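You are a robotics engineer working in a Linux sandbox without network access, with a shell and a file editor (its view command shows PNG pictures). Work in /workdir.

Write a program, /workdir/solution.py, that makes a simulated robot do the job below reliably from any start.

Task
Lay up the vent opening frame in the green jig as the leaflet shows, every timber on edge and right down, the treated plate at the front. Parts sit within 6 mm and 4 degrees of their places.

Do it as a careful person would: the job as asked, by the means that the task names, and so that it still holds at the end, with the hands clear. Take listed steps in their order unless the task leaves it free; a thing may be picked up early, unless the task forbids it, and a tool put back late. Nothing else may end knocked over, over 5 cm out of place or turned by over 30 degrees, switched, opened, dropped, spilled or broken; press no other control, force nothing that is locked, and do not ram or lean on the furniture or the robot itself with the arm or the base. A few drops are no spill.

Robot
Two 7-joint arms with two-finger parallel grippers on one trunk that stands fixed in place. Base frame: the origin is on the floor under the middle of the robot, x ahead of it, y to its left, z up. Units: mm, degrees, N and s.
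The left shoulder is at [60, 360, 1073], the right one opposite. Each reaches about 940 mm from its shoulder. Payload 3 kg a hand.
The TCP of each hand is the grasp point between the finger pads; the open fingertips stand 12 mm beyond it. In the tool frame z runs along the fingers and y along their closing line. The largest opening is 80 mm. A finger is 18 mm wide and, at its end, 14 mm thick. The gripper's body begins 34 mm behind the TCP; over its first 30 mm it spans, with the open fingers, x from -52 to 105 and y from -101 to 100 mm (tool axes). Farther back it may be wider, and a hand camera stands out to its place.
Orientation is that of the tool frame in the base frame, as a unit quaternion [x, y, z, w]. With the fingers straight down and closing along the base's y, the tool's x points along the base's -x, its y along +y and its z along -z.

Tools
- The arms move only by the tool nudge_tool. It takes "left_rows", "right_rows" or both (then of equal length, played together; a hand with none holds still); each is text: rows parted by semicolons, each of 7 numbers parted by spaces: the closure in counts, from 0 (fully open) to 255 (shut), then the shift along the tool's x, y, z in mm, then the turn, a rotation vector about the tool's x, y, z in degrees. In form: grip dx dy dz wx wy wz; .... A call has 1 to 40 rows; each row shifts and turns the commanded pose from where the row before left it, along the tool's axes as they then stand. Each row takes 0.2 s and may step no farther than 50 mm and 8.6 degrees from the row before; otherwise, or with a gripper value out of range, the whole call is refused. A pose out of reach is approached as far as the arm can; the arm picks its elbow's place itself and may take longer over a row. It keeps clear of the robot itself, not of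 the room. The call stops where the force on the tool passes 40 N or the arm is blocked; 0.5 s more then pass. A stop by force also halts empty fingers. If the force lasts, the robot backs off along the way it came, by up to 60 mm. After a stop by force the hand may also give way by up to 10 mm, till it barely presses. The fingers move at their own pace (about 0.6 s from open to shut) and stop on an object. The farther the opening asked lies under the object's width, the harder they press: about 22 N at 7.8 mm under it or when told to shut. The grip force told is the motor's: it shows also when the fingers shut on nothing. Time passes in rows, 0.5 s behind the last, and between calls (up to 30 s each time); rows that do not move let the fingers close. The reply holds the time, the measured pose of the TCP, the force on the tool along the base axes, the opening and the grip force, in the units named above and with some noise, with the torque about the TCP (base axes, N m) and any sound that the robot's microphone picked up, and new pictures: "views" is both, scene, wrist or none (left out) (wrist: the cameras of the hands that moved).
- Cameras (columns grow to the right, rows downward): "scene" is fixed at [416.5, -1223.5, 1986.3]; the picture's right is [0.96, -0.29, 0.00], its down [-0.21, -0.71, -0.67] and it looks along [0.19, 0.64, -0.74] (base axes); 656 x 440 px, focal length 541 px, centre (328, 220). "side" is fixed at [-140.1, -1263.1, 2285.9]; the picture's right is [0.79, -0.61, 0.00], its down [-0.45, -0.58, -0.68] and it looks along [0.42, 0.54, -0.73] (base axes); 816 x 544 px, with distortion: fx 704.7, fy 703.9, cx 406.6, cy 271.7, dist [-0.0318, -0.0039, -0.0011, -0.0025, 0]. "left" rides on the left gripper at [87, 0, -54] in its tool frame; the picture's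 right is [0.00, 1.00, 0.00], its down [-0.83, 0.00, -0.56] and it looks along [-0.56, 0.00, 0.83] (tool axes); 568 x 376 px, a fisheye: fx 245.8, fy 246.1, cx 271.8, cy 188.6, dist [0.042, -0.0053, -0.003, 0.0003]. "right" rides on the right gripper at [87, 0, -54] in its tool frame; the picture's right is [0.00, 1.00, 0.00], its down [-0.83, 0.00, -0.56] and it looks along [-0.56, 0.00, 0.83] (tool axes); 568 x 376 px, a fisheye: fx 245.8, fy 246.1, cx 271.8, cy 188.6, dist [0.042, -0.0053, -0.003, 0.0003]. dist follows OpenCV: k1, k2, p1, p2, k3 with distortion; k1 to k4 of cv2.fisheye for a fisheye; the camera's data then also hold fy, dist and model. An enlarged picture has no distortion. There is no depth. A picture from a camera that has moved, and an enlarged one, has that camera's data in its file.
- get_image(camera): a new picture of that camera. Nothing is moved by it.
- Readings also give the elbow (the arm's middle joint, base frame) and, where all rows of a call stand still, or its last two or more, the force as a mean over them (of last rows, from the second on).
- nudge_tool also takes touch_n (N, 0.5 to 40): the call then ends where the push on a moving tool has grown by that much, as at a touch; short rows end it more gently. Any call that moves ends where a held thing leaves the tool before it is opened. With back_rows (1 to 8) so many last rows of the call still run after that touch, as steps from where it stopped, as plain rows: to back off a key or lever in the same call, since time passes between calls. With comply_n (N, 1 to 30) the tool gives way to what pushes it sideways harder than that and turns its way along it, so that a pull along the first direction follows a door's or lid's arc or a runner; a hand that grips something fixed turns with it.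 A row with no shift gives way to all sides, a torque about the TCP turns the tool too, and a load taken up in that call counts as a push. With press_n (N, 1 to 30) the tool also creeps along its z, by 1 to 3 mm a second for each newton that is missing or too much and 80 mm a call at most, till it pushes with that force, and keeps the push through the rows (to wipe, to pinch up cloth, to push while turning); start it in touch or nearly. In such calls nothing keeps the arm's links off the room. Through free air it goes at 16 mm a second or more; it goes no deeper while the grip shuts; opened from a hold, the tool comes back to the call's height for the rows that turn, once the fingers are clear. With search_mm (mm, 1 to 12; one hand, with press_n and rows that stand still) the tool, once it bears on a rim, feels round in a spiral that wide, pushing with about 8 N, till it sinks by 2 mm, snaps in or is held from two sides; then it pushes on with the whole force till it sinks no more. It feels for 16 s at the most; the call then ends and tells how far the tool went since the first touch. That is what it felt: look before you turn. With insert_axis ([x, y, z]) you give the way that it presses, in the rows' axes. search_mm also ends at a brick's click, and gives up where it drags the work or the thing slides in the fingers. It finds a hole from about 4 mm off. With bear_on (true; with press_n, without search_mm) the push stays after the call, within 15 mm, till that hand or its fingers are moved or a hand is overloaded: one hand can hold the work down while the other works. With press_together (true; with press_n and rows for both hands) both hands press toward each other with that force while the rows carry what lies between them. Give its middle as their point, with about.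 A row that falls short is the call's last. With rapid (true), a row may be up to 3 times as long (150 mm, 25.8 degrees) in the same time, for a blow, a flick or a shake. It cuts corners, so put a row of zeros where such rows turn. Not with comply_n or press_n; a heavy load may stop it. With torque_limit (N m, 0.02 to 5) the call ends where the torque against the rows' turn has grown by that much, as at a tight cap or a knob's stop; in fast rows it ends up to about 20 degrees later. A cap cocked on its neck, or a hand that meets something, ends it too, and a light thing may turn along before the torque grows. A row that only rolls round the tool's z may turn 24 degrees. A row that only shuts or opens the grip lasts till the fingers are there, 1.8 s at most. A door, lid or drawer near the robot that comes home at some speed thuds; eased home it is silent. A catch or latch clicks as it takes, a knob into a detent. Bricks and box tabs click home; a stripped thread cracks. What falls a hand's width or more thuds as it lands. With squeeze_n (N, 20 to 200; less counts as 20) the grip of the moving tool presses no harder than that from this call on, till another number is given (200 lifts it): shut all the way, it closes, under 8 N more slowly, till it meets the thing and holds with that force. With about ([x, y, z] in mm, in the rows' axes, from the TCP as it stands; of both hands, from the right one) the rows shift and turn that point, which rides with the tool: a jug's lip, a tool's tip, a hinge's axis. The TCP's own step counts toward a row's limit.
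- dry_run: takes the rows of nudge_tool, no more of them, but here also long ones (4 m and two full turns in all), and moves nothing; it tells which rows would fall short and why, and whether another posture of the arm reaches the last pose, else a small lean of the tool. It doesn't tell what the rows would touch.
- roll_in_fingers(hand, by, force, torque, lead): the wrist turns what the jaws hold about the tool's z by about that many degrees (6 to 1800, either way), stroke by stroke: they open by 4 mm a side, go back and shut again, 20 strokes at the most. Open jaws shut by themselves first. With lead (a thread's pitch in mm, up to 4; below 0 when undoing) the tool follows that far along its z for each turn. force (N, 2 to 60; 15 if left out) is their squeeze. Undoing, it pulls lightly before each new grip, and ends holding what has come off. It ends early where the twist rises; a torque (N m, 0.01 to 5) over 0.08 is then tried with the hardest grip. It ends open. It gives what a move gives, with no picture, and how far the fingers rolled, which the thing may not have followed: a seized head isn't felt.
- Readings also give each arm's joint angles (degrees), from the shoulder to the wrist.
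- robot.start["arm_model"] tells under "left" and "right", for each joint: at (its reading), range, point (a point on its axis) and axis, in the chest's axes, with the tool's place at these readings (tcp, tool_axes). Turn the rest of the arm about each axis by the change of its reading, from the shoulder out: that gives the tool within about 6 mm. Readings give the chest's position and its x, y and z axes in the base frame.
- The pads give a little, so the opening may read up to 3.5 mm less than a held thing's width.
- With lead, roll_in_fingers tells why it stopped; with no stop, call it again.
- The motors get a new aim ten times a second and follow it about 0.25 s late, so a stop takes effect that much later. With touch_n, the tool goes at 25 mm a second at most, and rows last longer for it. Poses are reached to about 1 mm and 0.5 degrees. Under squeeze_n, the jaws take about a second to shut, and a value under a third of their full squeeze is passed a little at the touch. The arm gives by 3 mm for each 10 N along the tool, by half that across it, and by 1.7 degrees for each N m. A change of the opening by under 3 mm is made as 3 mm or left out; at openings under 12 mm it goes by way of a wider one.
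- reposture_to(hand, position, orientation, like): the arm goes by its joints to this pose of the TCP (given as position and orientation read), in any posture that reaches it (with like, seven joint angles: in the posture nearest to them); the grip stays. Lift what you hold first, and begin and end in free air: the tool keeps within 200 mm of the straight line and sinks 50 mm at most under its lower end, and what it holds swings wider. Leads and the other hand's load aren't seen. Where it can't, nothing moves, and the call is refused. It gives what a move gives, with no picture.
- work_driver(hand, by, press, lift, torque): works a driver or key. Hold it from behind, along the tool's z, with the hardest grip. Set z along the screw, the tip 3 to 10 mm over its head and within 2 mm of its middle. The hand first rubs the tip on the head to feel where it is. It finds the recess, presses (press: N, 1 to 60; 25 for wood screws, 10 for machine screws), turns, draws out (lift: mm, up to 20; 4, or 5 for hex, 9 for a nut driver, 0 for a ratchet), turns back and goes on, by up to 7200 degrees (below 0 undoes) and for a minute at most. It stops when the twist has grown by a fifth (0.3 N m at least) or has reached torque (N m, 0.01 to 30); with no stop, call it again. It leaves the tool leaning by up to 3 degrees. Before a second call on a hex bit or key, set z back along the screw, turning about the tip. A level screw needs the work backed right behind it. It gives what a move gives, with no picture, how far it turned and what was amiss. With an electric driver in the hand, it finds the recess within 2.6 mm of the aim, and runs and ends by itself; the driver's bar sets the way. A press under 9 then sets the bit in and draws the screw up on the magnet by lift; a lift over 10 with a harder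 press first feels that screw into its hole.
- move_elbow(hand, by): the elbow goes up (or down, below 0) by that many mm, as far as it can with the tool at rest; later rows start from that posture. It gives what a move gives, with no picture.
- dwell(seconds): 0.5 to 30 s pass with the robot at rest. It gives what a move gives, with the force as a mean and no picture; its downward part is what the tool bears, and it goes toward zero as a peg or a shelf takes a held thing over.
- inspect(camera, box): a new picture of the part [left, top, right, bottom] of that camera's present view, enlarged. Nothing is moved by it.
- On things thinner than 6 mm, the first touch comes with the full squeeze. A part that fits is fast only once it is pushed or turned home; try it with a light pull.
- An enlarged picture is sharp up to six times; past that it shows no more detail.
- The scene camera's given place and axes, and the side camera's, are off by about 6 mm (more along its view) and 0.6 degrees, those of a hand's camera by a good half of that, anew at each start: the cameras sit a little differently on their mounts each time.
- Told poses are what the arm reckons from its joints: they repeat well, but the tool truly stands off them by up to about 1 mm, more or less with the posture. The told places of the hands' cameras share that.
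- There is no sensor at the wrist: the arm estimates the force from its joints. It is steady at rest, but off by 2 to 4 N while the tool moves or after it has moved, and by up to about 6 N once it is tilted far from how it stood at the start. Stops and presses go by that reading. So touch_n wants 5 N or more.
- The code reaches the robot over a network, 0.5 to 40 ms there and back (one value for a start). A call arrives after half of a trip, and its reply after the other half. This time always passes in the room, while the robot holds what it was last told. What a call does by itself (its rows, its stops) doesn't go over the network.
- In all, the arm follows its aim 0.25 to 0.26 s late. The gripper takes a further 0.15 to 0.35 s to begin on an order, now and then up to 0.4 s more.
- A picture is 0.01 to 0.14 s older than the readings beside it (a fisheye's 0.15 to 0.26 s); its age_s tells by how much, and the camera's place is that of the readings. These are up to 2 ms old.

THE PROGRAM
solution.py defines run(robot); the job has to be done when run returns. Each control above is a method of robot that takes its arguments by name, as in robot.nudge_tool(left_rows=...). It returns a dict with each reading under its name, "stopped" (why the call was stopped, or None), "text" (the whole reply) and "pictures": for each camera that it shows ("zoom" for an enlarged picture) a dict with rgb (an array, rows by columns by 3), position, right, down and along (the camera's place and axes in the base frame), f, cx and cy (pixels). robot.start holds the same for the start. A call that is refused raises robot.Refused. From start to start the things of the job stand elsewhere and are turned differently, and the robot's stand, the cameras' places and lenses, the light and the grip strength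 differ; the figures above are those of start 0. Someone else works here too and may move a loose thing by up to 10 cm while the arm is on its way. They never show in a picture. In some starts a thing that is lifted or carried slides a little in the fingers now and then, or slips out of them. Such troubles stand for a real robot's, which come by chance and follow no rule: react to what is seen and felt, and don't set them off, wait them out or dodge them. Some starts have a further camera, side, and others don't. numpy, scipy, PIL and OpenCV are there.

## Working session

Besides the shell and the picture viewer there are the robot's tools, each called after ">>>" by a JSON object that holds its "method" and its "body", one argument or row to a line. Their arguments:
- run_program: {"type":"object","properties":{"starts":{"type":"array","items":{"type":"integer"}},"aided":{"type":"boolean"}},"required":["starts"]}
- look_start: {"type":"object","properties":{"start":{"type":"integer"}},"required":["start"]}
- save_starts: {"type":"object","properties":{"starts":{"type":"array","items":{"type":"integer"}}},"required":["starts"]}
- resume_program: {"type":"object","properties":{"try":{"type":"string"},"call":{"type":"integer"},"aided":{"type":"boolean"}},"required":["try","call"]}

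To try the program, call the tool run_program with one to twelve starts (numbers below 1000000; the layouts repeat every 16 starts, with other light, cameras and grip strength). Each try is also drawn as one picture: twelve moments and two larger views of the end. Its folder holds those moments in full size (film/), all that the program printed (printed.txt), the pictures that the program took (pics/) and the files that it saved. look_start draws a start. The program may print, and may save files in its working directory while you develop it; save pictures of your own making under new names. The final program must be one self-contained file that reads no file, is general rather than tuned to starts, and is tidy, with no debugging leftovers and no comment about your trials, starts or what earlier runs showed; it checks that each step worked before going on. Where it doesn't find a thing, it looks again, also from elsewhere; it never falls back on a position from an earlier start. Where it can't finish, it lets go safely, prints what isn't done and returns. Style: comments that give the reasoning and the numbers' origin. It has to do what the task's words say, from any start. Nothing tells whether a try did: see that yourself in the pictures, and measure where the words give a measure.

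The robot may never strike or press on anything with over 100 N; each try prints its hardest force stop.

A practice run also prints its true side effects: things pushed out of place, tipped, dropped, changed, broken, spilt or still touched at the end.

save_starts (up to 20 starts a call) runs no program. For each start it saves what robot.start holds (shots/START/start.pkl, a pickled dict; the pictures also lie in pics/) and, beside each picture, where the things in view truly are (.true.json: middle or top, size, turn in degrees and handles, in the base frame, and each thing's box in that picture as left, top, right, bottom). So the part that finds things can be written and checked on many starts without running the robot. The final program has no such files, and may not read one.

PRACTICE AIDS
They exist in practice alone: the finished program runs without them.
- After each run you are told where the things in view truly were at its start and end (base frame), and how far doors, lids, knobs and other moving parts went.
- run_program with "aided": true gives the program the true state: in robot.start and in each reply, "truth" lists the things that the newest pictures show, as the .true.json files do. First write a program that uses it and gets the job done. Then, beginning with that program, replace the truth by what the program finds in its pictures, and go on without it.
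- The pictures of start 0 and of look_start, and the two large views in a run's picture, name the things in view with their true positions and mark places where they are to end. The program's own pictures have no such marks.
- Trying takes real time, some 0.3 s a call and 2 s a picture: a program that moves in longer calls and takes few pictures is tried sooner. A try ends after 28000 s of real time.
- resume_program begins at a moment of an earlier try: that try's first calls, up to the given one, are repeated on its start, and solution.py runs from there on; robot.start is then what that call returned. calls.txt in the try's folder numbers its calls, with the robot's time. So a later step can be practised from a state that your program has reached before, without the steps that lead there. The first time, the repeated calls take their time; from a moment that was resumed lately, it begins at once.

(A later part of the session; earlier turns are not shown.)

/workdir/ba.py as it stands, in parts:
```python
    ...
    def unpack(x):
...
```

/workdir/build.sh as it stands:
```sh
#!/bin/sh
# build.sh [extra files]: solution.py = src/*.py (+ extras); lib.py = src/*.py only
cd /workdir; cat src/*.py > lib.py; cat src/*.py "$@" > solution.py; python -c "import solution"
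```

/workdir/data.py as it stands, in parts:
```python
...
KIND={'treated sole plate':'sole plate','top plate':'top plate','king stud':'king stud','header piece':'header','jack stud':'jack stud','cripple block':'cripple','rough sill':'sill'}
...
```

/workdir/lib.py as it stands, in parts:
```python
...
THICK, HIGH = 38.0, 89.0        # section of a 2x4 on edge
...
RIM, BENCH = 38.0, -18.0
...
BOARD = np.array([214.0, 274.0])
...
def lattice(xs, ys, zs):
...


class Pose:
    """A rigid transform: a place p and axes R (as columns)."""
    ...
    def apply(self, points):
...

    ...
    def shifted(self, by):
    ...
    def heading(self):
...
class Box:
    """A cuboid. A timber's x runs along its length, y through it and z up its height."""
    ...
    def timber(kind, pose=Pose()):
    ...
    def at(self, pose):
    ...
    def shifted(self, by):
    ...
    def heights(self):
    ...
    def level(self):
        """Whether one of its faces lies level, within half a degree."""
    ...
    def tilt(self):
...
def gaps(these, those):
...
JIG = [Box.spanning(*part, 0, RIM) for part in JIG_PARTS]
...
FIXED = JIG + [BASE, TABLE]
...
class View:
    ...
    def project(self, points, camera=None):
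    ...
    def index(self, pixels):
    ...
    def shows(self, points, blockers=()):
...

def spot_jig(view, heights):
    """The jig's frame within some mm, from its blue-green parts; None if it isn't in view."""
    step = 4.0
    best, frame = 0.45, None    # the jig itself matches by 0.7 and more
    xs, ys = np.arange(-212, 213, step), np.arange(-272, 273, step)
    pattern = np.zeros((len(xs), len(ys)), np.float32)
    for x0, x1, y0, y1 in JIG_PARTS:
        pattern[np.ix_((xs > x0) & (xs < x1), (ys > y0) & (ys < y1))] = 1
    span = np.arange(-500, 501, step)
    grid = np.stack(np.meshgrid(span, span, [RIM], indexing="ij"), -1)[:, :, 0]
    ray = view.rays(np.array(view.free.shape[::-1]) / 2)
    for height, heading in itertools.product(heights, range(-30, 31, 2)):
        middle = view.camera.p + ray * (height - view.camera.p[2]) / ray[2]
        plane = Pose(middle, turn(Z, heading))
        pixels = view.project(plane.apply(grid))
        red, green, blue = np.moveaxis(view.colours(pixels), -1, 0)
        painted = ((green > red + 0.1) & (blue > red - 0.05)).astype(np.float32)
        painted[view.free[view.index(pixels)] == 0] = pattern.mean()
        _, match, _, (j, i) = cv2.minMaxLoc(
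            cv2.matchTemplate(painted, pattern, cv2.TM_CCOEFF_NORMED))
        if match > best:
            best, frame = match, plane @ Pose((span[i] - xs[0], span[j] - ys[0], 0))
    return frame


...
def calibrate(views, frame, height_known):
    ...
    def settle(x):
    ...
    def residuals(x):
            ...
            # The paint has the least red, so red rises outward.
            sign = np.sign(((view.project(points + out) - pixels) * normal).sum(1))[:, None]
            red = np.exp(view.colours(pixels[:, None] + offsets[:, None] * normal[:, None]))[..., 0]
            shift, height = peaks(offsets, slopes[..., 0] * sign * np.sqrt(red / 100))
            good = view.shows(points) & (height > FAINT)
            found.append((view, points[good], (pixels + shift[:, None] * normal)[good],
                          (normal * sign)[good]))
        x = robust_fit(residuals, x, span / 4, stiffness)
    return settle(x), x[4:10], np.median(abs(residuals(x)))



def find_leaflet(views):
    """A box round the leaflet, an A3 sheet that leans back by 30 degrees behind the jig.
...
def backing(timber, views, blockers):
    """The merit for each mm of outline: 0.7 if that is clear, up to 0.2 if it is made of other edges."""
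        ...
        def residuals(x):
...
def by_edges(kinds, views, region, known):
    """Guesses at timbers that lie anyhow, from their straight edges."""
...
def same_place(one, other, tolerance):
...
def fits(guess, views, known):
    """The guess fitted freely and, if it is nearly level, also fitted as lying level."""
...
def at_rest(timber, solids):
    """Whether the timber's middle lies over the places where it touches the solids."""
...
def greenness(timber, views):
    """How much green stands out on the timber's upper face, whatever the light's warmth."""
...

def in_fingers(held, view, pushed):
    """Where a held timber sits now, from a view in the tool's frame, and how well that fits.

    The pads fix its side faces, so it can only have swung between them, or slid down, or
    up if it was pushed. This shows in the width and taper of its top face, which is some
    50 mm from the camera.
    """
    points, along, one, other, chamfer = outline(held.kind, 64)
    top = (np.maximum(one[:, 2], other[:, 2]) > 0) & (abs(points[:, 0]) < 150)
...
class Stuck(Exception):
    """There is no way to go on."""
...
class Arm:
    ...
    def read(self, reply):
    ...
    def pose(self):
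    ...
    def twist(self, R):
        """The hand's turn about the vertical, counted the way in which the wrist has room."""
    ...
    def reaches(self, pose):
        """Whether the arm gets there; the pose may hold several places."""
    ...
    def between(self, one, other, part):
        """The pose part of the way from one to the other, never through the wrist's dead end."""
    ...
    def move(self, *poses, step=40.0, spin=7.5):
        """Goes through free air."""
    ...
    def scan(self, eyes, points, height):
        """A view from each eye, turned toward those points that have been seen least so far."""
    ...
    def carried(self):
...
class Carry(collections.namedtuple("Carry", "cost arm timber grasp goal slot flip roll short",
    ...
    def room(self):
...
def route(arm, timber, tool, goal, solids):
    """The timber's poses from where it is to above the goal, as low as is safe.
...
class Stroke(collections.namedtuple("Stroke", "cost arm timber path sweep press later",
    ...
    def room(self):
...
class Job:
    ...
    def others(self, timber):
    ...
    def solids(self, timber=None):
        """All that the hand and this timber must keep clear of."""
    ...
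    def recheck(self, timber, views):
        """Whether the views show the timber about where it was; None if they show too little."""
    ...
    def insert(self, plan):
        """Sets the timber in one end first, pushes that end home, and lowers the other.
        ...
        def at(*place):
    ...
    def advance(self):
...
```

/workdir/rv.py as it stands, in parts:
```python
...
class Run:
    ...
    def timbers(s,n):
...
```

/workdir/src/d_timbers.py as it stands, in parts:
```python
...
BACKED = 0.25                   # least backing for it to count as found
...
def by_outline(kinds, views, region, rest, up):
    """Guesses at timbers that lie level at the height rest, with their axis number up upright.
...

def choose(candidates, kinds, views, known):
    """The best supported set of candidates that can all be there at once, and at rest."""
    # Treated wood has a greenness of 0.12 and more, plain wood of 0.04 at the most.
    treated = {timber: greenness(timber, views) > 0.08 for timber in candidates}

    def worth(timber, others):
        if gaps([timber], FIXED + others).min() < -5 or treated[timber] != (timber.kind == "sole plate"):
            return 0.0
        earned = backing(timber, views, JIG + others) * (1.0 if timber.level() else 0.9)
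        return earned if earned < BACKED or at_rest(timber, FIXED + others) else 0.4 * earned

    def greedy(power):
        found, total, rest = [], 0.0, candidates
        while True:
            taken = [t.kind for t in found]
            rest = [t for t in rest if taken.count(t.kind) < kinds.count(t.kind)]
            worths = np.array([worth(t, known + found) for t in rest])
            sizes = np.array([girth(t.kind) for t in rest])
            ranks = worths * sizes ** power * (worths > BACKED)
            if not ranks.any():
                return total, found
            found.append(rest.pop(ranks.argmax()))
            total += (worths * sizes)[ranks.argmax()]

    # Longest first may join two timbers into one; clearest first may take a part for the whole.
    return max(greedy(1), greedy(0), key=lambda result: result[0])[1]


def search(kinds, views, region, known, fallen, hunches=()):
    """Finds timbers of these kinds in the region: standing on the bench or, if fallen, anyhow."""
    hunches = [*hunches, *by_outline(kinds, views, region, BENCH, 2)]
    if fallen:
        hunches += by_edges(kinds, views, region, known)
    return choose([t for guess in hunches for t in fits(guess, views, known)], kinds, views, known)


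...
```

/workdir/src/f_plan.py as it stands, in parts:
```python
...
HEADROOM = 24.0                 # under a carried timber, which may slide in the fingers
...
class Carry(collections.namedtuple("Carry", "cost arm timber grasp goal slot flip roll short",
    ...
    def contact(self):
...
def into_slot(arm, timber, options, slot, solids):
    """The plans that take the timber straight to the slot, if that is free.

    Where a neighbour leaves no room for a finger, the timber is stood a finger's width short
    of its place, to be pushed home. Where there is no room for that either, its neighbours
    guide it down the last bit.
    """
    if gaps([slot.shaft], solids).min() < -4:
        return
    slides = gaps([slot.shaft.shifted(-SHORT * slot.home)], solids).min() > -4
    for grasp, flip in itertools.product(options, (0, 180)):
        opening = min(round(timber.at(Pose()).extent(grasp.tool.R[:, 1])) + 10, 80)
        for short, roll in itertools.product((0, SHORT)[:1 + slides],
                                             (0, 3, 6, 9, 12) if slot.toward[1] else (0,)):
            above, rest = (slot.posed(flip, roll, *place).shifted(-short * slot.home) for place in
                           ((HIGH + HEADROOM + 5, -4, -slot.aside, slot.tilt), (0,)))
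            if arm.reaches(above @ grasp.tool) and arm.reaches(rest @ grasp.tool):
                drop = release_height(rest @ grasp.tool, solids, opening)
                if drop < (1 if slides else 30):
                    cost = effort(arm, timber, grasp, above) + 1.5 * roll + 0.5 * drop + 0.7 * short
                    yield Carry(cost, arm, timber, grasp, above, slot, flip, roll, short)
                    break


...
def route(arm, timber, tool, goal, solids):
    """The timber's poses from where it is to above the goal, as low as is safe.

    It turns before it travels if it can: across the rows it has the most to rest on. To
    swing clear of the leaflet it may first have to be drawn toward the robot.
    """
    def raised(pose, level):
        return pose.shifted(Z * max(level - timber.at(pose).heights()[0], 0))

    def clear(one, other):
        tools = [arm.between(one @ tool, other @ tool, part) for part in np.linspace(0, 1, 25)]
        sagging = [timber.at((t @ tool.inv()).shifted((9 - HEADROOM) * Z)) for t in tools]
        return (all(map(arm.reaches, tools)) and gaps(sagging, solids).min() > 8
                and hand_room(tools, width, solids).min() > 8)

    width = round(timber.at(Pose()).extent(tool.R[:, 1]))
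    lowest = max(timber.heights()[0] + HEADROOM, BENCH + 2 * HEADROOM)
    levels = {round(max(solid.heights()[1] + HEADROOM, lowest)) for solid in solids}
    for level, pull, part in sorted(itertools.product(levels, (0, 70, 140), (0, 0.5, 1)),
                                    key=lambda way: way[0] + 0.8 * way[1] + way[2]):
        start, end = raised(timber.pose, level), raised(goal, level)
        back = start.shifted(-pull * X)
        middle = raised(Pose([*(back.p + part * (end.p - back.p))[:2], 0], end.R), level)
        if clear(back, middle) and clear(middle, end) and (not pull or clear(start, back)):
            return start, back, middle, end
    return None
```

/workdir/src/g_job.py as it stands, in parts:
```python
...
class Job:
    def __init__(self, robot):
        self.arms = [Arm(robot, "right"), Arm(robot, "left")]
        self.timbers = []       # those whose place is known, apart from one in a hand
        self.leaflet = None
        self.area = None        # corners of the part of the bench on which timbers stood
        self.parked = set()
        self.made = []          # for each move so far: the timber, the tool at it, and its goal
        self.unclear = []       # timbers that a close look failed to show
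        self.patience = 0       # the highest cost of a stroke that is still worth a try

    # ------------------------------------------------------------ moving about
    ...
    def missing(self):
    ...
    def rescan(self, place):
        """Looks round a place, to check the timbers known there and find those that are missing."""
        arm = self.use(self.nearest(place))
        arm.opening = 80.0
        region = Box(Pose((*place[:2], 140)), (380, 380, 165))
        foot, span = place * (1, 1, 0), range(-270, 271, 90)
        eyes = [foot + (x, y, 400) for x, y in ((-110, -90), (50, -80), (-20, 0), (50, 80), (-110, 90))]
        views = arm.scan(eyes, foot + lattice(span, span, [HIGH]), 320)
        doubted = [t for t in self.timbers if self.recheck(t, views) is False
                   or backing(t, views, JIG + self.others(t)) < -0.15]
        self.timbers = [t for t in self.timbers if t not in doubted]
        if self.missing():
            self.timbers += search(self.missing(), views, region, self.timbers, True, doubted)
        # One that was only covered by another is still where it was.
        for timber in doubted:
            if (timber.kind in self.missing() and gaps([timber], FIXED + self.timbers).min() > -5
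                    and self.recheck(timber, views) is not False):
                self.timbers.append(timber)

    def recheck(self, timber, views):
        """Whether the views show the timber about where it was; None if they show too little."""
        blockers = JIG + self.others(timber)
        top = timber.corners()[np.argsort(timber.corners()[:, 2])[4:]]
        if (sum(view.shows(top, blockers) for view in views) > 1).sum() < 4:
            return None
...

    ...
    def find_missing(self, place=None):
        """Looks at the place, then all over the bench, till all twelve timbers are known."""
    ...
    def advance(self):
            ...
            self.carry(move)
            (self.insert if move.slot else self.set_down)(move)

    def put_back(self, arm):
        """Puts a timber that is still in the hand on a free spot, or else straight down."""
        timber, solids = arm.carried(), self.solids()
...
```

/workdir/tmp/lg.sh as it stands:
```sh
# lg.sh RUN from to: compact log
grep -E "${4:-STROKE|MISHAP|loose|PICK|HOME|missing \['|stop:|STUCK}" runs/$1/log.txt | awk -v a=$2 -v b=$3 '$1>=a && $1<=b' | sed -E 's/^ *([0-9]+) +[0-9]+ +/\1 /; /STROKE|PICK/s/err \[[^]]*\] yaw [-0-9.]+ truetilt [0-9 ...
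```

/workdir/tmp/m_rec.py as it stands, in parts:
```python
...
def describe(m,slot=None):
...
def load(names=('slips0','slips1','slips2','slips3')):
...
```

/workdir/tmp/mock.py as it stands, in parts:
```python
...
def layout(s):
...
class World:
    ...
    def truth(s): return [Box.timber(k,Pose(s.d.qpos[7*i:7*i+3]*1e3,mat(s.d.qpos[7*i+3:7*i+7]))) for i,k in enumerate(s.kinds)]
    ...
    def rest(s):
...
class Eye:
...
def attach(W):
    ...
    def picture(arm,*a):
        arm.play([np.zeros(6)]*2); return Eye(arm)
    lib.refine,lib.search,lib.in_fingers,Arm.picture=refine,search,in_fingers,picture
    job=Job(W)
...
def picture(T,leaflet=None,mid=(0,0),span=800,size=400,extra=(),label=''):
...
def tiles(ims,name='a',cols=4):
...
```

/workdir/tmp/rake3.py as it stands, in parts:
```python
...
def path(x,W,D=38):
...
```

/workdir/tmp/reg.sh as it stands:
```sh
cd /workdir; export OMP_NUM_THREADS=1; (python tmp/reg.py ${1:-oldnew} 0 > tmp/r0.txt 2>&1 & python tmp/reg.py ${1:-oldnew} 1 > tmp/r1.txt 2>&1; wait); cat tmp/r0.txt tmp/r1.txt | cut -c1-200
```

View /workdir/pics/a.png

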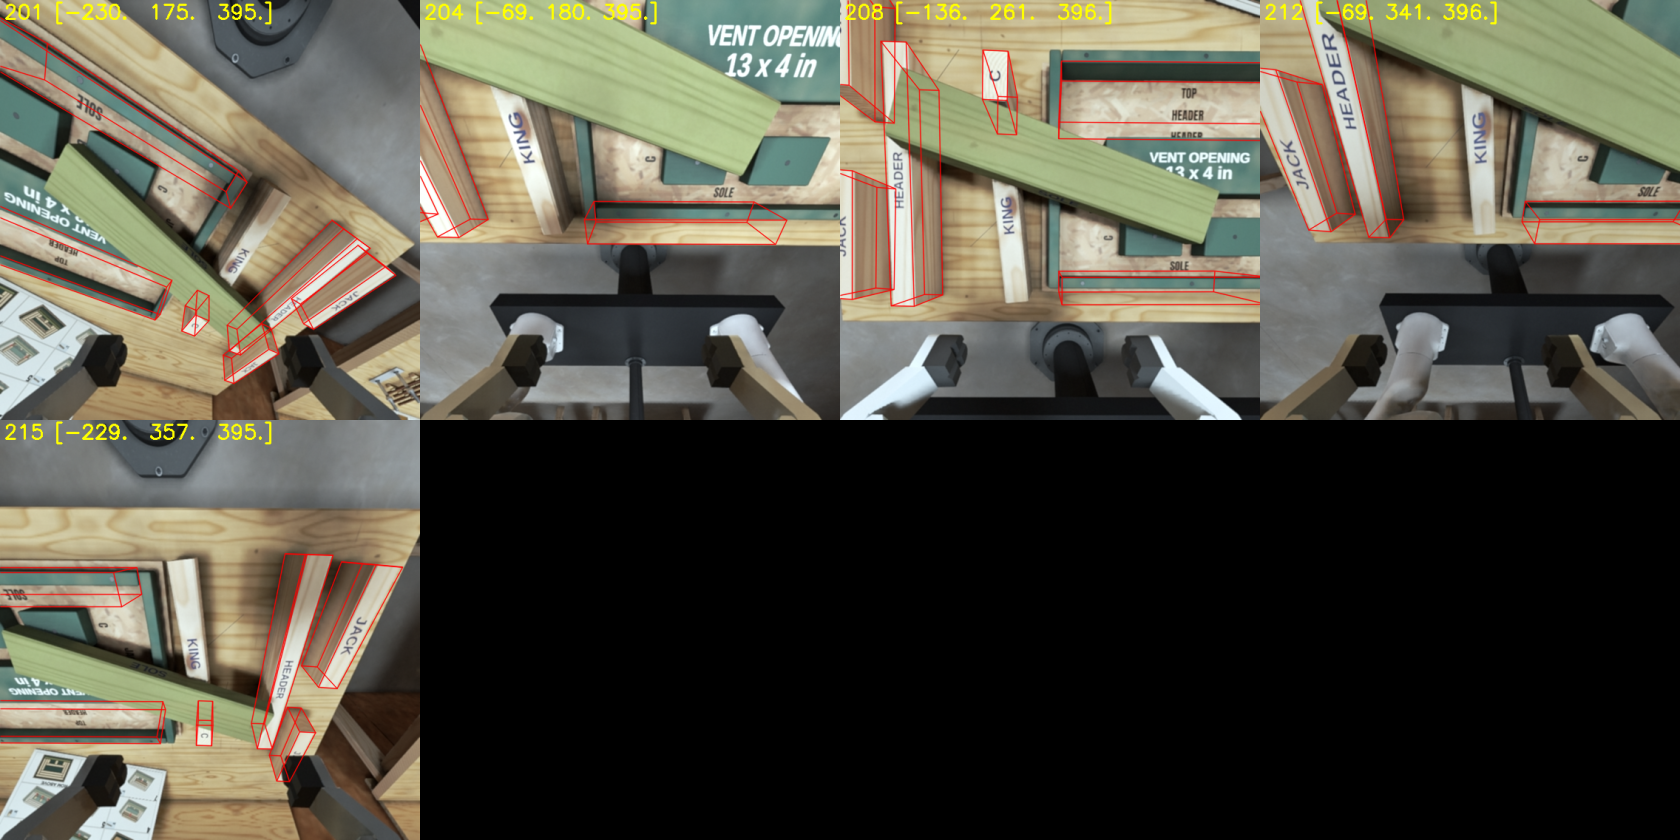

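```bash
cd /workdir; cat > tmp/t1.py <<'EOF'
import sys; sys.path.insert(0,'/workdir'); sys.path.insert(0,'/workdir/tmp')
import numpy as np, lib, rv, time
from lib import *
np.set_printoptions(suppress=True,linewidth=200,precision=1)
r=rv.Run('044_start53'); V=r.between(199,215); T=r.timbers(200)
for t in T: print(t.kind,t.pose.p,round(t.tilt()))
tr=[t for t in r.timbers(750) if t.kind=='sole plate'][0]; print(tr.pose.p,tr.pose.R)
job=Job.__new__(Job); job.timbers=T
for t in T:
    print(t.kind,t.pose.p,job.recheck(t,V),round(backing(t,V,JIG+job.others(t)),2))
known=[t for t in T if t.kind!='sole plate']
print('true backing',backing(tr,V,JIG+known),'gaps',gaps([tr],FIXED+known).round(0),'green',greenness(tr,V),at_rest(tr,FIXED+known))
k2=[t for t in known if not(t.kind=='king stud' and t.pose.p[1]>0)]
print('without king',backing(tr,V,JIG+k2),at_rest(tr,FIXED+k2))
reg=Box(Pose((-119,261,140)),(380,380,165))
for K in(known,k2):
  H=by_edges(['sole plate'],V,reg,K); C=[t for g in H for t in fits(g,V,K)]
  print(len(H),[ (t.pose.p,round(backing(t,V,JIG+K),2)) for t in C if same_place(t,tr,40)])
EOF
OMP_NUM_THREADS=1 python tmp/t1.py
```

```text
top plate [  22.3 -411.4   26.5] 0
header [   5.9 -476.3   26.5] 0
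sill [ -62.  -547.2   26.5] 0
king stud [ 118.  -341.    26.5] 0
cripple [ -87.3 -317.2   26.5] 0
cripple [-193.9 -346.    26.5] 0
header [-23.4 499.2  26.5] 0
king stud [-77.1 327.4  26.5] 0
jack stud [-110.5  597.2   26.5] 0
jack stud [220.6 578.7  26.5] 0
cripple [131.5 343.8  26.5] 0
sole plate [-55.2 262.5  84.1] 89
[ -9.9 233.9  80.2] [[ 0.3  0.   1. ]
 [ 1.  -0.1 -0.3]
 [ 0.1  1.  -0. ]]
top plate [  22.3 -411.4   26.5] None 0.0
header [   5.9 -476.3   26.5] None 0.0
sill [ -62.  -547.2   26.5] None 0.0
king stud [ 118.  -341.    26.5] None 0.0
cripple [ -87.3 -317.2   26.5] None 0.0
cripple [-193.9 -346.    26.5] None 0.0
header [-23.4 499.2  26.5] True 0.28
king stud [-77.1 327.4  26.5] False -0.01
jack stud [-110.5  597.2   26.5] None 0.59
jack stud [220.6 578.7  26.5] None 0.41
cripple [131.5 343.8  26.5] True 0.44
sole plate [-55.2 262.5  84.1] False -0.8
true backing 0.6857073142515181 gaps [[ 61.  81.  24. 232.  -1.   1.  23.  36.  54. 371. 447. 509. 308. 282. 316.  16.  -2.  92.  75.  23.]] green 0.19482970237731934 True
without king 0.6915595784321508 False
30 [(array([ -9.8, 233.7,  80.3]), np.float64(0.68))]
30 [(array([ -9.8, 233.7,  80.3]), np.float64(0.68)), (array([ -9.6, 234.2,  80.2]), np.float64(0.69))]
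```

```bash
cd /workdir/tmp; cat m_gen.py m_cls.py; OMP_NUM_THREADS=1 python - <<'EOF'
from m_rec import *
import collections
S=load(); print(len(S), S[0].keys())
for x in S:
    T=unpack(x['T'])
    fl=[t for t in T if t.pose.p[2]<-100]
    if fl:
        b=unpack(x['before'])[x['who']]
        print(x['k'],x['s'],[t.kind for t in fl],b.kind,b.pose.p,{k:v for k,v in x.items() if k not in('T','before','k','s','who')})
EOF
cd ..; grep -h "MISHAP a timber slipped" runs/*/log.txt | wc -l
```

```text
# forced slips: saves the states that they lead to
from mock import *
part=int(sys.argv[1]); out=[]; rng=np.random.default_rng(100+part); t0=time.time()
while time.time()-t0<float(sys.argv[2]):
    s=int(rng.choice([k for k in range(16) if k!=10])); S=pickle.load(open(f'states{s}.pkl','rb')); i=int(rng.integers(len(S)))
    T0,L=layout(s); W=World(unpack(S[i]),L,rng); job=attach(W); m=np.array([t.pose.p[:2] for t in T0]); job.area=np.array([m.min(0)+(20,0),m.max(0)])
    if any(sl.lacks(t) for sl in job.open_slots() for t in job.loose()): continue
    W.slip_chance=1; W.window=(0.2,11); who=[]
    W.on_slip=lambda: who.append((W.hold[0],W.truth()[W.hold[0]].pose.p))
    try: job.advance(); continue
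    except Mishap as e: job.withdraw(); W.rest()
    except Stuck as e: continue
    if who: out.append(dict(s=s,i=i,T=pack(W.truth()),who=who[0][0],at=who[0][1],leaf=W.leaf,before=S[i]))
pickle.dump(out,open(f'slips{part}.pkl','wb')); print(len(out))
from mock import *
import collections
S=pickle.load(open('slips0.pkl','rb'))+pickle.load(open('slips1.pkl','rb'))
def cls(t):
    R=t.pose.R; pitch=np.degrees(np.arcsin(abs(R[2,0]))); roll=np.degrees(np.arctan2(abs(R[2,1]),abs(R[2,2]))); lo=t.heights()[0]
    if lo<-100: return 'FLOOR'
    where='jig' if gaps([t],[Box.spanning(-214,214,-274,274,0,400)]).min()<0 else 'bench'
    if t.kind=='cripple': return f"cripple {'up' if t.tilt()<2 else 'tilted' if t.tilt()<30 else 'down'} {where}"
    return f"{'edge' if roll<8 else 'steep' if roll<35 else 'lean' if roll<80 else 'flat'} {'level' if pitch<1.5 else 'pitched'} {where} {'low' if lo<20 else 'high'}"
if __name__=='__main__':
    C=collections.Counter(); O=collections.Counter(); K=collections.Counter()
    for k,x in enumerate(S):
        T=unpack(x['T']); B=unpack(x['before']); C[cls(T[x['who']])]+=1
        for j,(a,b) in enumerate(zip(T,B)):
            if j!=x['who'] and a.tilt()>3: O[cls(a)]+=1
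        if x['leaf']: K['leaf']+=1
    for k,v in sorted(C.items()): print(v,k)
    print(O,K)
    pick=[k for k,x in enumerate(S) if unpack(x['T'])[x['who']].tilt()>35 and unpack(x['T'])[x['who']].kind!='cripple']
    print(len(pick),collections.Counter(unpack(S[k]['T'])[S[k]['who']].kind for k in pick))
    tiles([picture(unpack(S[k]['T']),layout(S[k]['s'])[1],unpack(S[k]['T'])[S[k]['who']].pose.p[:2]*(0,1),label=str(k),size=300) for k in pick[:25]],cols=5)
418 dict_keys(['s', 'i', 'T', 'who', 'at', 'leaf', 'before', 'k'])
15
```

```bash
cd /workdir; for f in runs/*/log.txt; do grep -E "PICK|slipped|FORCED|  loose|missing \['" $f | grep -B1 -A1 "slipped" | grep -v '^--' | sed -E 's/^ *([0-9]+) +[0-9]+ +/\1 /; s/err \[[^]]*\] yaw [-0-9.]+//; s/([0-9])\.[0-9]?([] ])/\1\2/g; s/  +/ /g; s/\[ /[/g; s/ \]/]/g' | cut -c1-110 | tr '\n' '|' | sed "s#^#$(echo $f | cut -d/ -f2): #; s/PICK/\n   /g; s/MISHAP a timber slipped from the fingers/SLIP/g"; grep -q slipped $f && echo; done | grep -v '^$' | cut -c1-220 | head -40; grep -c "FORCED" runs/026*/log.txt runs/044*/log.txt | tr '\n' ' '; sh tmp/lg.sh 044_start53 910 2000 | tail -12
```

```text
019_start8: 323 
    left jack stud [211 588 26] h14 t0 T0 d12 L15 u-20 o52 r0 -> bench [-183 351 26]|337 SLIP [-162 363 74]|355 loose jack stud [-125 384 26] h14 t0 T0|
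020_start2: 134 
    right top plate [69 -425 26] h0 t0 truetilt 0 d18 L0 u0 o52 r12 -> slot [149 1 177]|147 SLIP [69 -425 131]|165 loose cripple [-122 -332 26] h174 t0 truetilt 0|
020_start28: 333 
    left jack stud [208 589 26] h162 t0 truetilt 0 d8 L-15 u28 o52 r0 -> bench [-185 354 26]|347 SLIP [59 499 74]|365 loose jack stud [88 511 26] h167 t0 truetilt 0|474 
    left cripple [139 336 26] h165 t0 truetilt 0 d12 L-5 u10 o52 r0 -> slot [-103 0 162]|488 SLIP [110 296 158]|506 loose cripple [-9 344 1] h-102 t90 truetilt 90|
020_start4: 336 
    left jack stud [149 558 26] h2 t0 truetilt 0 d18 L-5 u0 o52 r0 -> bench [-178 354 26]|347 SLIP [150 558 75]|365 loose jack stud [149 556 26] h2 t0 truetilt 0|
025_start34: 330 
    left jack stud [-112 599 26] h22 t0 truetilt 0 d12 L0 u0 o52 r0 -> slot [-39 179 174]|347 SLIP [-60 309 166]|365 loose jack stud [-57 335 26] h-16 t0 truetilt 0|531 
    right sill [24 -595 26] h6 t0 truetilt 0 d12 L0 u0 o52 r0 -> slot [-48 1 174]|542 SLIP [25 -594 158]|560 loose sill [22 -589 26] h8 t0 truetilt 0|
025_start39: 88 
    left sole plate [-12 407 26] h-0 t0 truetilt 0 d18 L0 u0 o52 r0 -> slot [-162 -2 174]|99 SLIP [-13 407 140]|117 loose sole plate [-11 407 26] h180 t0 truetilt 0|243 
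    right header [55 -488 26] h-0 t0 truetilt 0 d18 L0 u0 o52 r0 -> slot [92 1 174]|254 SLIP [57 -489 140]|272 loose header [54 -486 26] h1 t0 truetilt 0|
044_start49: 681 
    left jack stud [105 577 26] h3 t0 truetilt 0 d12 L0 u0 o52 r0 -> slot [-39 179 174]|694 SLIP [105 578 140]|714 loose cripple [-196 445 1] h97 t90 truetilt 90|890 
    left cripple [-196 444 1] h95 t90 truetilt 90 d24 L-35 u0 o80 r0 -> bench [-108 475 26]|911 SLIP [-198 445 49]|933 loose cripple [-193 442 1] h-80 t90 truetilt 90|
044_start52: 184 
    left king stud [-102 343 26] h0 t0 truetilt 0 d18 L0 u0 o52 r0 -> slot [0 219 174]|197 SLIP [-103 343 95]|217 loose king stud [-101 341 26] h0 t0 truetilt 0|586 
    right jack stud [-40 463 26] h54 t0 truetilt 180 d8 L-30 u-28 o52 r0 -> slot [-39 -179 174]|601 SLIP [-41 462 154]|622 loose jack stud [-46 449 23] h-113 t0 truetilt 180|676 
    right jack stud [42 -380 26] h30 t0 truetilt 180 d12 L0 u0 o52 r0 -> slot [-39 -179 174]|691 SLIP [28 -345 171]|711 loose sill [-10 -657 1] h-176 t90 truetilt 90|
044_start53: 114 
    left sole plate [57 412 26] h179 t0 truetilt 0 d18 L0 u0 o52 r0 -> slot [-162 -2 174]|125 SLIP [58 412 92]|144 loose sole plate [56 411 26] h-0 t0 truetilt 0|
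runs/026_start40/log.txt:5 runs/026_start41/log.txt:3 runs/026_start42/log.txt:5 runs/026_start43/log.txt:1 runs/026_start44/log.txt:5 runs/026_start45/log.txt:2 runs/044_start46/log.txt:4 runs/044_start47/log.txt:4 runs/044_start48/log.txt:4 runs/044_start49/log.txt:4 runs/044_start50/log.txt:3 runs/044_start51/log.txt:2 runs/044_start52/log.txt:3 runs/044_start53/log.txt:2 1248 missing ['sole plate']
1265 missing ['sole plate']
1283 missing ['sole plate']
1301 missing ['sole plate']
1321 missing ['sole plate']
1343 missing ['sole plate']
1364 missing ['sole plate']
1385 missing ['sole plate']
1405 missing ['sole plate']
1427 missing ['sole plate']
1446 missing ['sole plate']
1446 STUCK not found: sole plate
```

```bash
cd /workdir; python - <<'EOF'
p='src/c_view.py'; s=open(p).read()
s=s.replace('''def spot_jig(view, heights):''','''def painted(colours):
    """Which colours are the jig's blue-green. Even treated wood has far less blue than red."""
    red, green, blue = np.moveaxis(colours, -1, 0)
    return (green > red + 0.1) & (blue > red - 0.05)


def spot_jig(view, heights):''')
s=s.replace('''        red, green, blue = np.moveaxis(view.colours(pixels), -1, 0)
        painted = ((green > red + 0.1) & (blue > red - 0.05)).astype(np.float32)
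        painted[view.free[view.index(pixels)] == 0] = pattern.mean()
        _, match, _, (j, i) = cv2.minMaxLoc(
            cv2.matchTemplate(painted, pattern, cv2.TM_CCOEFF_NORMED))''','''        paint = painted(view.colours(pixels)).astype(np.float32)
        paint[view.free[view.index(pixels)] == 0] = pattern.mean()
        _, match, _, (j, i) = cv2.minMaxLoc(cv2.matchTemplate(paint, pattern, cv2.TM_CCOEFF_NORMED))''')
s=s.replace('''    return settle(x), x[4:10], np.median(abs(residuals(x)))



def find''','''    return settle(x), x[4:10], np.median(abs(residuals(x)))


def find''')
open(p,'w').write(s)
p='src/d_timbers.py'; s=open(p).read()
s=s.replace('''def in_fingers(held''','''def paint_on(timber, views, blockers):
    """On how much of the timber's faces the views show the jig instead."""
    spread = (-1, -0.6, 0, 0.6, 1)
    points = lattice((-1, *np.linspace(-0.8, 0.8, 9), 1), spread, spread)
    points = timber.pose.apply(points[(abs(points) == 1).sum(1) == 1] * timber.half)
    colours = np.concatenate([view.colours(view.project(points))[view.shows(points, [timber, *blockers])]
                              for view in views])
    return painted(colours).sum() / (len(colours) + 1)


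def in_fingers(held''')
open(p,'w').write(s)
EOF
./build.sh; cat > tmp/t2.py <<'EOF'
import sys; sys.path.insert(0,'/workdir'); sys.path.insert(0,'/workdir/tmp')
import numpy as np, lib, rv, time, glob
from lib import *
from data import KIND
np.set_printoptions(suppress=True,linewidth=200,precision=2)
# paint fraction of accepted timbers, by whether the truth has them there
good=[];bad=[]
for d in sorted(glob.glob('runs/044_start*')):
    r=rv.Run(d); idx=[i for i,v in enumerate(r.views) if 'rescan' in v['stack']]
    for g in [idx[i:i+5] for i in range(0,len(idx)-4,5)][:22]:
        n=r.views[g[-1]]['n']; st=[s for s in r.states if s['n']>=n][0]; T=[Box.timber(k,Pose(p,R)) for k,p,R in st['timbers']]
        V=[r.view(i) for i in g]; tr=[x for v in V for x in v.truth if x['name'] in KIND]
        for t in T:
            if sum(v.shows(t.pose.p[None]).sum() for v in V)<2: continue
            ok=any(KIND[x['name']]==t.kind and np.linalg.norm(np.array(x['centre'])-(711,-150,818)-t.pose.p)<12 for x in tr)
            f=paint_on(t,V,JIG+[o for o in T if o is not t]); (good if ok else bad).append(f)
            if ok and f>0.03 or not ok: print(d[-2:],n,t.kind,t.pose.p.round(),ok,round(f,2))
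print(len(good),np.percentile(good,[50,90,99,100]))
EOF
OMP_NUM_THREADS=1 python tmp/t2.py | tail -45
```

```text
48 389 king stud [-65. 378.  43.] False 0.0
50 715 cripple [365. -77.  19.] False 0.03
52 283 sill [ -14. -605.   26.] False 0.0
53 215 sole plate [98.  3. 61.] False 0.44
53 215 king stud [-188.  101.   83.] False 0.34
53 246 sole plate [98.  3. 61.] False 0.2
53 263 sole plate [103.  -5.  61.] False 0.4
53 263 king stud [-184.  -44.   82.] False 0.34
53 295 sole plate [103.  -5.  61.] False 0.25
53 312 sole plate [103.  -5.  61.] False 0.36
53 329 sole plate [103.  -5.  61.] False 0.39
53 329 king stud [-190.  -14.   81.] False 0.42
53 367 sole plate [103.  -5.  61.] False 0.22
53 384 sole plate [103.  -5.  61.] False 0.38
53 401 sole plate [103.  -5.  61.] False 0.4
53 401 king stud [-184.  -30.   82.] False 0.32
53 427 sole plate [103.  -5.  61.] False 0.3
53 444 sole plate [103.  -5.  61.] False 0.37
53 461 sole plate [103.  -5.  61.] False 0.4
53 515 king stud [-185. -131.   87.] False 0.38
53 584 king stud [-186. -120.   82.] False 0.36
602 [0.   0.   0.01 0.02]
```

```bash
cd /workdir; python - <<'EOF'
p='src/d_timbers.py'; s=open(p).read()
a=s.index('def choose('); b=s.index('    def greedy(power)')
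s=s[:a]+'''def choose(candidates, kinds, views, known, props):
    """The best supported set of candidates that can all be there at once, and at rest.

    The props are timbers that may still be there, covered by what has fallen on them.
    """
    # Treated wood has a greenness of 0.12 and more, plain wood of 0.04 at the most. A timber
    # has paint on 0.02 of it at the most; a box made of the jig's edges has it on 0.2 and more.
    candidates = [t for t in candidates if paint_on(t, views, JIG + known) < 0.08
                  and (greenness(t, views) > 0.08) == (t.kind == "sole plate")]

    def worth(timber, others):
        if gaps([timber], FIXED + others).min() < -5:
            return 0.0
        earned = backing(timber, views, JIG + others) * (1.0 if timber.level() else 0.9)
        return earned if earned < BACKED or at_rest(timber, [*FIXED, *others, *props]) else 0.4 * earned

'''+s[b:]
s=s.replace('''def search(kinds, views, region, known, fallen, hunches=()):
    """Finds timbers of these kinds in the region: standing on the bench or, if fallen, anyhow."""
    hunches = [*hunches, *by_outline(kinds, views, region, BENCH, 2)]
    if fallen:
        hunches += by_edges(kinds, views, region, known)
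    return choose([t for guess in hunches for t in fits(guess, views, known)], kinds, views, known)''','''def search(kinds, views, region, known, fallen, doubted=()):
    """Finds timbers of these kinds in the region: standing on the bench or, if fallen, anyhow."""
    hunches = [*doubted, *by_outline(kinds, views, region, BENCH, 2)]
    if fallen:
        hunches += by_edges(kinds, views, region, known)
    return choose([t for guess in hunches for t in fits(guess, views, known)], kinds, views, known, doubted)''')
open(p,'w').write(s)
p='src/g_job.py'; s=open(p).read()
s=s.replace('''        views = arm.scan(eyes, foot + lattice(span, span, [HIGH]), 320)
''','''        points = foot + lattice(span, span, [HIGH])
        views = arm.scan(eyes, points[points[:, 0] > min(foot[0], -BOARD[0]) - 60], 320)
''')
s=s.replace('''search(self.missing(), views, region, self.timbers, True, doubted)''','''search(self.missing(), views, region, [self.leaflet, *self.timbers], True, doubted)''')
open(p,'w').write(s)
p='tmp/mock.py'; s=open(p).read()
s=s.replace("lib.refine,lib.search,","lib.backing=lambda *a:0.5\n    lib.refine,lib.search,")
open(p,'w').write(s)
EOF
./build.sh; sed -n '/^def fits/,/^def at_rest/p;/^def levelled/,/^def fits/p' src/d_timbers.py | head -5; sh tmp/reg.sh oldnew
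```

```text
def levelled(timber, solids):
    """The timber turned square onto its lowest face, at rest on what is under it."""
    R = timber.pose.R
    axis = abs(R[2]).argmax()
    up = R[:, axis] * np.sign(R[2, axis])
8_3_5 sol t90 [-79. 247.  57.] b0.67 d1 t90 | kin t90 [-96. 376.   1.] b0.35 d393 t90 BAD | jac t90 [-23. 351.  39.] MISSING
8_9_1 top t62 [  -9. -330.   18.] b0.69 d2 t67 BAD | kin t90 [ 124. -414.    1.] b0.50 d1 t90 | cri t90 [ -92. -416.    1.] b0.34 d4 t90 | cri t90 [-227. -423.    1.] b0.65 d1 t90
8_9_5 sol t90 [-76. 163.  57.] MISSING | jac t0 [-67. 175. 121.] b0.68 d1 t0
044_46_211 top t91 [ 103. -231.   55.] b0.79 d2 t89 | kin t90 [ 119. -379.    1.] b0.32 d140 t13 BAD
044_49_409 kin t56 [ -1. 193.  39.] b0.46 d6 t65 BAD | cri t90 [-190.  429.    1.] b0.83 d1 t90
044_53_1103 cri t0 [136. 343.  26.] MISSING
044_53_232 sol t88 [-10. 234.  81.] MISSING | kin t0 [-77. 328.  26.] MISSING
044_53_315 sol t88 [-10. 234.  81.] MISSING | kin t0 [-77. 328.  26.] MISSING
044_53_387 sol t88 [-10. 234.  81.] MISSING | kin t0 [-77. 328.  26.] MISSING
044_53_447 sol t88 [-10. 234.  81.] MISSING | kin t0 [-77. 328.  26.] MISSING
044_53_800 sol t87 [  5. 231.  80.] b0.67 d0 t88 | kin t0 [-74. 332.  26.] MISSING
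044_53_857 sol t87 [ 22. 223.  79.] MISSING | kin t0 [-74. 332.  26.] MISSING | cri t0 [135. 344.  26.] MISSING
044_53_896 sol t87 [ 22. 223.  79.] b0.64 d1 t88 | cri t0 [135. 344.  26.] MISSING
044_53_967 sol t87 [ 28. 214.  78.] b0.64 d0 t88 | cri t0 [136. 343.  26.] MISSING
cases 95 bad 21 backing [0.34 0.64 0.78] 435s
8_10_5 kin t60 [-60. 186.  58.] b0.74 d1 t60 | jac t90 [-92. 341.  85.] MISSING
8_9_4 top t62 [  -9. -330.   18.] b0.62 d2 t67 BAD | hea t4 [ -97. -313.   96.] b0.76 d1 t4 | cri t90 [ -92. -416.    1.] b0.68 d135 t90 BAD | cri t90 [-227. -423.    1.] b0.68 d1 t90
043_43_4 top t3 [164.   0.  45.] MISSING | hea t38 [ 142. -156.  118.] b0.42 d1 t38
044_46_228 top t91 [ 103. -231.   55.] b0.77 d1 t89 | kin t90 [ 119. -379.    1.] b0.28 d196 t4 BAD | hea t13 [ 103. -487.   29.] b0.43 d0 t13
044_46_309 top t90 [  89. -368.   50.] b0.33 d296 t0 BAD | kin t90 [ 119. -379.    1.] b0.68 d0 t90 | hea t90 [ 105. -513.    1.] b0.51 d117 t90 BAD
044_47_108 sol t90 [-32. 247.  83.] b0.61 d7 t89 BAD | sol t90 [-27. 243.  83.] b0.61 d1 t89
044_53_1023 sol t87 [ 28. 214.  78.] b0.62 d0 t88 | cri t0 [136. 343.  26.] MISSING
044_53_279 sol t88 [-10. 234.  81.] MISSING
044_53_351 sol t88 [-10. 234.  81.] MISSING
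044_53_413 sol t88 [-10. 234.  81.] MISSING
044_53_763 sol t87 [ -5. 237.  81.] b0.71 d0 t88 | kin t1 [-75. 331.  27.] MISSING
cases 89 bad 13 backing [0.42 0.61 0.78] 418s
```

```bash
cd /workdir; grep -n "paint_on\|props\|self.leaflet, \*" src/*.py | cut -c1-150
```

```text
src/d_timbers.py:284:def choose(candidates, kinds, views, known, props):
src/d_timbers.py:287:    The props are timbers that may still be there, covered by what has fallen on them.
src/d_timbers.py:291:    candidates = [t for t in candidates if paint_on(t, views, JIG + known) < 0.08
src/d_timbers.py:298:        return earned if earned < BACKED or at_rest(timber, [*FIXED, *others, *props]) else 0.4 * earned
src/d_timbers.py:335:def paint_on(timber, views, blockers):
src/g_job.py:123:            self.timbers += search(self.missing(), views, region, [self.leaflet, *self.timbers], True, doubted)
```

```bash
cd /workdir; python - <<'EOF'
p='src/d_timbers.py'; s=open(p).read()
s=s.replace('''        return earned if earned < BACKED or at_rest(timber, [*FIXED, *others, *props]) else 0.4 * earned
''','''        # One that seems to float must be very clear: it may rest on one that isn't found yet.
        return earned - 0.25 * (earned > BACKED and not at_rest(timber, [*FIXED, *others, *props]))
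''')
open(p,'w').write(s)
EOF
./build.sh; (OMP_NUM_THREADS=1 python tmp/reg.py only 044_53_232 044_53_279 044_53_201 044_53_857 044_46_309 8_9_5 8_10_5 8_3_5 043_43_4 > tmp/r0.txt 2>&1 & cd tmp; OMP_NUM_THREADS=1 python m_real.py 044_start48 534 8; wait); cat tmp/r0.txt | cut -c1-200
```

```text
lja>-184,544 pat 50 67s
lhe>76,604 pat 50 2s
lki:drag0 pat 50 1s
lki:rake45 pat 50 0s
lki pat 50 1s
rhe pat 50 1s
rhe:home12 pat 50 0s
lhe>-124,349 pat 50 1s
5 []
8_10_5 kin t60 [-60. 186.  58.] b0.74 d1 t60 | jac t90 [-92. 341.  85.] MISSING
8_3_5 sol t90 [-79. 247.  57.] b0.67 d1 t90 | kin t90 [-96. 376.   1.] b0.35 d393 t90 BAD | jac t90 [-23. 351.  39.] b0.59 d2 t90
8_9_5 sol t90 [-76. 163.  57.] MISSING | jac t0 [-67. 175. 121.] b0.68 d1 t0
043_43_4 top t3 [164.   0.  45.] MISSING | hea t38 [ 142. -156.  118.] b0.42 d1 t38
044_46_309 top t90 [  89. -368.   50.] b0.78 d1 t90 | kin t90 [ 119. -379.    1.] b0.68 d0 t90 | hea t90 [ 105. -513.    1.] b0.59 d0 t90
044_53_201 sol t88 [-10. 234.  81.] b0.68 d1 t89
044_53_232 sol t88 [-10. 234.  81.] b0.66 d0 t88 | kin t0 [-77. 328.  26.] b0.54 d1 t0
044_53_279 sol t88 [-10. 234.  81.] b0.62 d1 t88
044_53_857 sol t87 [ 22. 223.  79.] b0.68 d1 t87 | kin t0 [-74. 332.  26.] b0.55 d5 t0 | cri t0 [135. 344.  26.] MISSING
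cases 19 bad 5 backing [0.42 0.54 0.66] 108s
```

```bash
cd /workdir; python - <<'EOF'
p='src/f_plan.py'; s=open(p).read()
s=s.replace('''((HIGH + HEADROOM + 5, -4, -slot.aside, slot.tilt), (0,)))''','''((slot.entry + HEADROOM + 5, -4, -slot.aside, slot.tilt), (0,)))''')
s=s.replace('''    It turns before it travels if it can: across the rows it has the most to rest on. To
    swing clear of the leaflet it may first have to be drawn toward the robot.
''','''    It turns before it travels if it can: across the rows it has the most to rest on. To
    swing clear of the leaflet it may first have to be drawn toward the robot. One from the
    front goes inward first, so that it wouldn't fall off the bench.
''')
s=s.replace('''    for level, pull, part in sorted(itertools.product(levels, (0, 70, 140), (0, 0.5, 1)),''','''    pulls = {min(timber.pose.p[0] + 90, 0), 0, 70, 140}
    for level, pull, part in sorted(itertools.product(levels, pulls, (0, 0.5, 1)),''')
s=s.replace("key=lambda way: way[0] + 0.8 * way[1] + way[2]):","key=lambda way: way[0] + max(0.8 * way[1], 0.1 * way[1]) + way[2]):")
open(p,'w').write(s)

p='src/g_job.py'; s=open(p).read()
a=s.index("        doubted = [t for t in self.timbers if self.recheck"); b=s.index("    def recheck(")
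s=s[:a]+'''        doubted = [t for t in self.timbers if self.recheck(t, views) is False
                   or backing(t, views, JIG + self.others(t)) < -0.15]
        self.timbers = [t for t in self.timbers if t not in doubted]
        self.lost += doubted
        if self.missing():
            self.timbers += search(self.missing(), views, region, [self.leaflet, *self.timbers], True, self.lost)
        # One that was only covered by another is still where it was.
        for timber in self.lost:
            if timber.kind in self.missing() and gaps([timber], FIXED + self.timbers).min() > -5:
                covered = timber in doubted or gaps([timber.shifted(40 * Z)], self.timbers).min() < -5
                if covered and self.recheck(timber, views) is not False:
                    self.timbers.append(timber)
        self.lost = [t for t in self.lost if t.kind in self.missing() and t not in self.timbers]

'''+s[b:]
s=s.replace('''        self.unclear = []       # timbers that a close look failed to show
''','''        self.unclear = []       # timbers that a close look failed to show
        self.lost = []          # where missing timbers were seen last
''')
s=s.replace('''        if self.missing():
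            raise Stuck("not found: " + ", ".join(self.missing()))
''','''        # A fallen timber may hide another, which will show when the first is moved.
        if self.missing() and all(t.tilt() < 6 and t.heights()[0] < 6 for t in self.timbers):
            raise Stuck("not found: " + ", ".join(self.missing()))
''')
s=s.replace('''            (self.insert if move.slot else self.set_down)(move)
''','''            (self.insert if move.slot else self.set_down)(move)
            if self.missing():
                self.find_missing(move.contact().p)
''')
open(p,'w').write(s)
EOF
./build.sh; cd tmp; export OMP_NUM_THREADS=1; mkdir -p keep; cp states*.pkl keep/; (python m_base.py 0 1 2 3 4 5 6 7 > o0.txt 2>&1 & python m_base.py 8 9 10 11 12 13 14 15 > o1.txt 2>&1; wait); cat o0.txt o1.txt
```

```text
0 12 17 641s sim 48s real peak 12 [] 0
1 12 17 631s sim 51s real peak 10 [] 0
2 12 18 666s sim 56s real peak 10 [] 0
3 12 17 640s sim 45s real peak 10 [] 0
4 12 18 659s sim 47s real peak 14 [] 0
5 12 18 659s sim 51s real peak 13 [] 0
6 12 18 660s sim 48s real peak 10 [] 0
7 12 17 640s sim 51s real peak 11 [] 0
8 12 17 648s sim 54s real peak 10 [] 0
9 12 17 642s sim 48s real peak 13 [] 0
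  mishap there is no way to carry a timber [115. 341.  60.]
10 12 19 707s sim 50s real peak 13 [] 0
11 12 17 641s sim 46s real peak 10 [] 0
12 12 17 648s sim 49s real peak 10 [] 0
13 12 19 694s sim 51s real peak 14 [] 0
14 12 18 663s sim 47s real peak 15 [] 0
15 12 18 662s sim 47s real peak 12 [] 0
```

```bash
cd /workdir/tmp; cat > t3.py <<'EOF'
from mock import *
from m_rec import describe
s=10; T,L=layout(s); W=World(T,L,np.random.default_rng(s)); job=attach(W)
m=np.array([t.pose.p[:2] for t in job.timbers]); job.area=np.array([m.min(0)+(20,0),m.max(0)])
nm=job.next_move; last=[]
def next_move():
    mv=nm(); last[:]=[mv[0]]
    if mv[0]: print(describe(*mv),end=' ')
    return mv
job.next_move=next_move
for i in range(20):
    try: job.advance()
    except Mishap as e:
        p=last[0]; arm=p.arm; print('\n',e,p.timber.kind,p.timber.pose.p,p.timber.pose.heading(),p.goal.p,p.goal.heading())
        w=route(arm,p.timber,p.grasp.tool,p.goal,job.solids()); print([(q.p,round(q.heading())) for q in w])
        print(arm.carried().pose.p,gaps([arm.carried()],job.solids()).round(),gaps([p.timber.at(w[-1])],job.solids()).round())
        tiles([picture(W.truth(),L,(100,200),span=900,size=600,extra=[p.timber.at(q) for q in w[2:]])],cols=1)
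        break
EOF
OMP_NUM_THREADS=1 python t3.py
```

```text
lso rto lki rki rhe rhe:home12 rhe:home48 lhe>-145,353 rhe lja lja>-105,353 rja rcr rcr:home14 rcr rcr:home14 lcr 
 there is no way to carry a timber cripple [135. 338.  27.] -6.460139858209103 [-103.    0.  162.] -7.016709298534876e-15Traceback (most recent call last):
  File "/workdir/tmp/t3.py", line 12, in <module>
    try: job.advance()
         ~~~~~~~~~~~^^
  File "/workdir/lib.py", line 1995, in advance
    self.carry(move)
    ~~~~~~~~~~^^^^^^
  File "/workdir/lib.py", line 1727, in carry
    raise Mishap("there is no way to carry a timber", arm.pose.p)
lib.Mishap: there is no way to carry a timber

During handling of the above exception, another exception occurred:

Traceback (most recent call last):
  File "/workdir/tmp/t3.py", line 15, in <module>
    w=route(arm,p.timber,p.grasp.tool,p.goal,job.solids()); print([(q.p,round(q.heading())) for q in w])
                                                                                                     ^
TypeError: 'NoneType' object is not iterable
```

```bash
cd /workdir/tmp; cat > t3.py <<'EOF'
from mock import *
from m_rec import describe
s=10; T,L=layout(s); W=World(T,L,np.random.default_rng(s)); job=attach(W)
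m=np.array([t.pose.p[:2] for t in job.timbers]); job.area=np.array([m.min(0)+(20,0),m.max(0)])
nm=job.next_move; last=[]
def next_move():
    mv=nm(); last[:]=[mv[0]]
    if mv[0]: print(describe(*mv),end=' ')
    if mv[1]: print(np.round(mv[0].timber.pose.p,1).tolist(),round(mv[0].timber.pose.heading(),1))
    return mv
job.next_move=next_move
for i in range(20):
    try: job.advance()
    except Mishap as e:
        p=last[0]; arm=p.arm; a,b=p.contact(),p.goal@p.grasp.tool
        print('\n',arm.twist(a.R),arm.twist(b.R),a.p,b.p,[int(arm.reaches(a.shifted(h*Z))) for h in range(0,170,10)],[int(arm.reaches(arm.between(a.shifted(130*Z),b,k))) for k in np.linspace(0,1,12)])
        break
EOF
OMP_NUM_THREADS=1 python t3.py
```

```text
lso rto lki rki rhe rhe:home12 [96.0, 0.0, 44.5] -90.0
rhe:home48 [119.1, 0.1, 44.5] -89.8
lhe>-145,353 rhe lja lja>-105,353 rja rcr rcr:home14 [-80.0, -144.0, 44.5] 180.0
rcr rcr:home14 [-80.0, 144.0, 44.5] 180.0
lcr 
 6.460139858209089 0.0 [115. 341.  60.] [-123.    0.  195.] [1, 1, 1, 1, 1, 1, 1, 1, 1, 1, 1, 1, 1, 0, 0, 0, 0] [0, 1, 1, 1, 1, 1, 1, 1, 1, 1, 1, 1]
```

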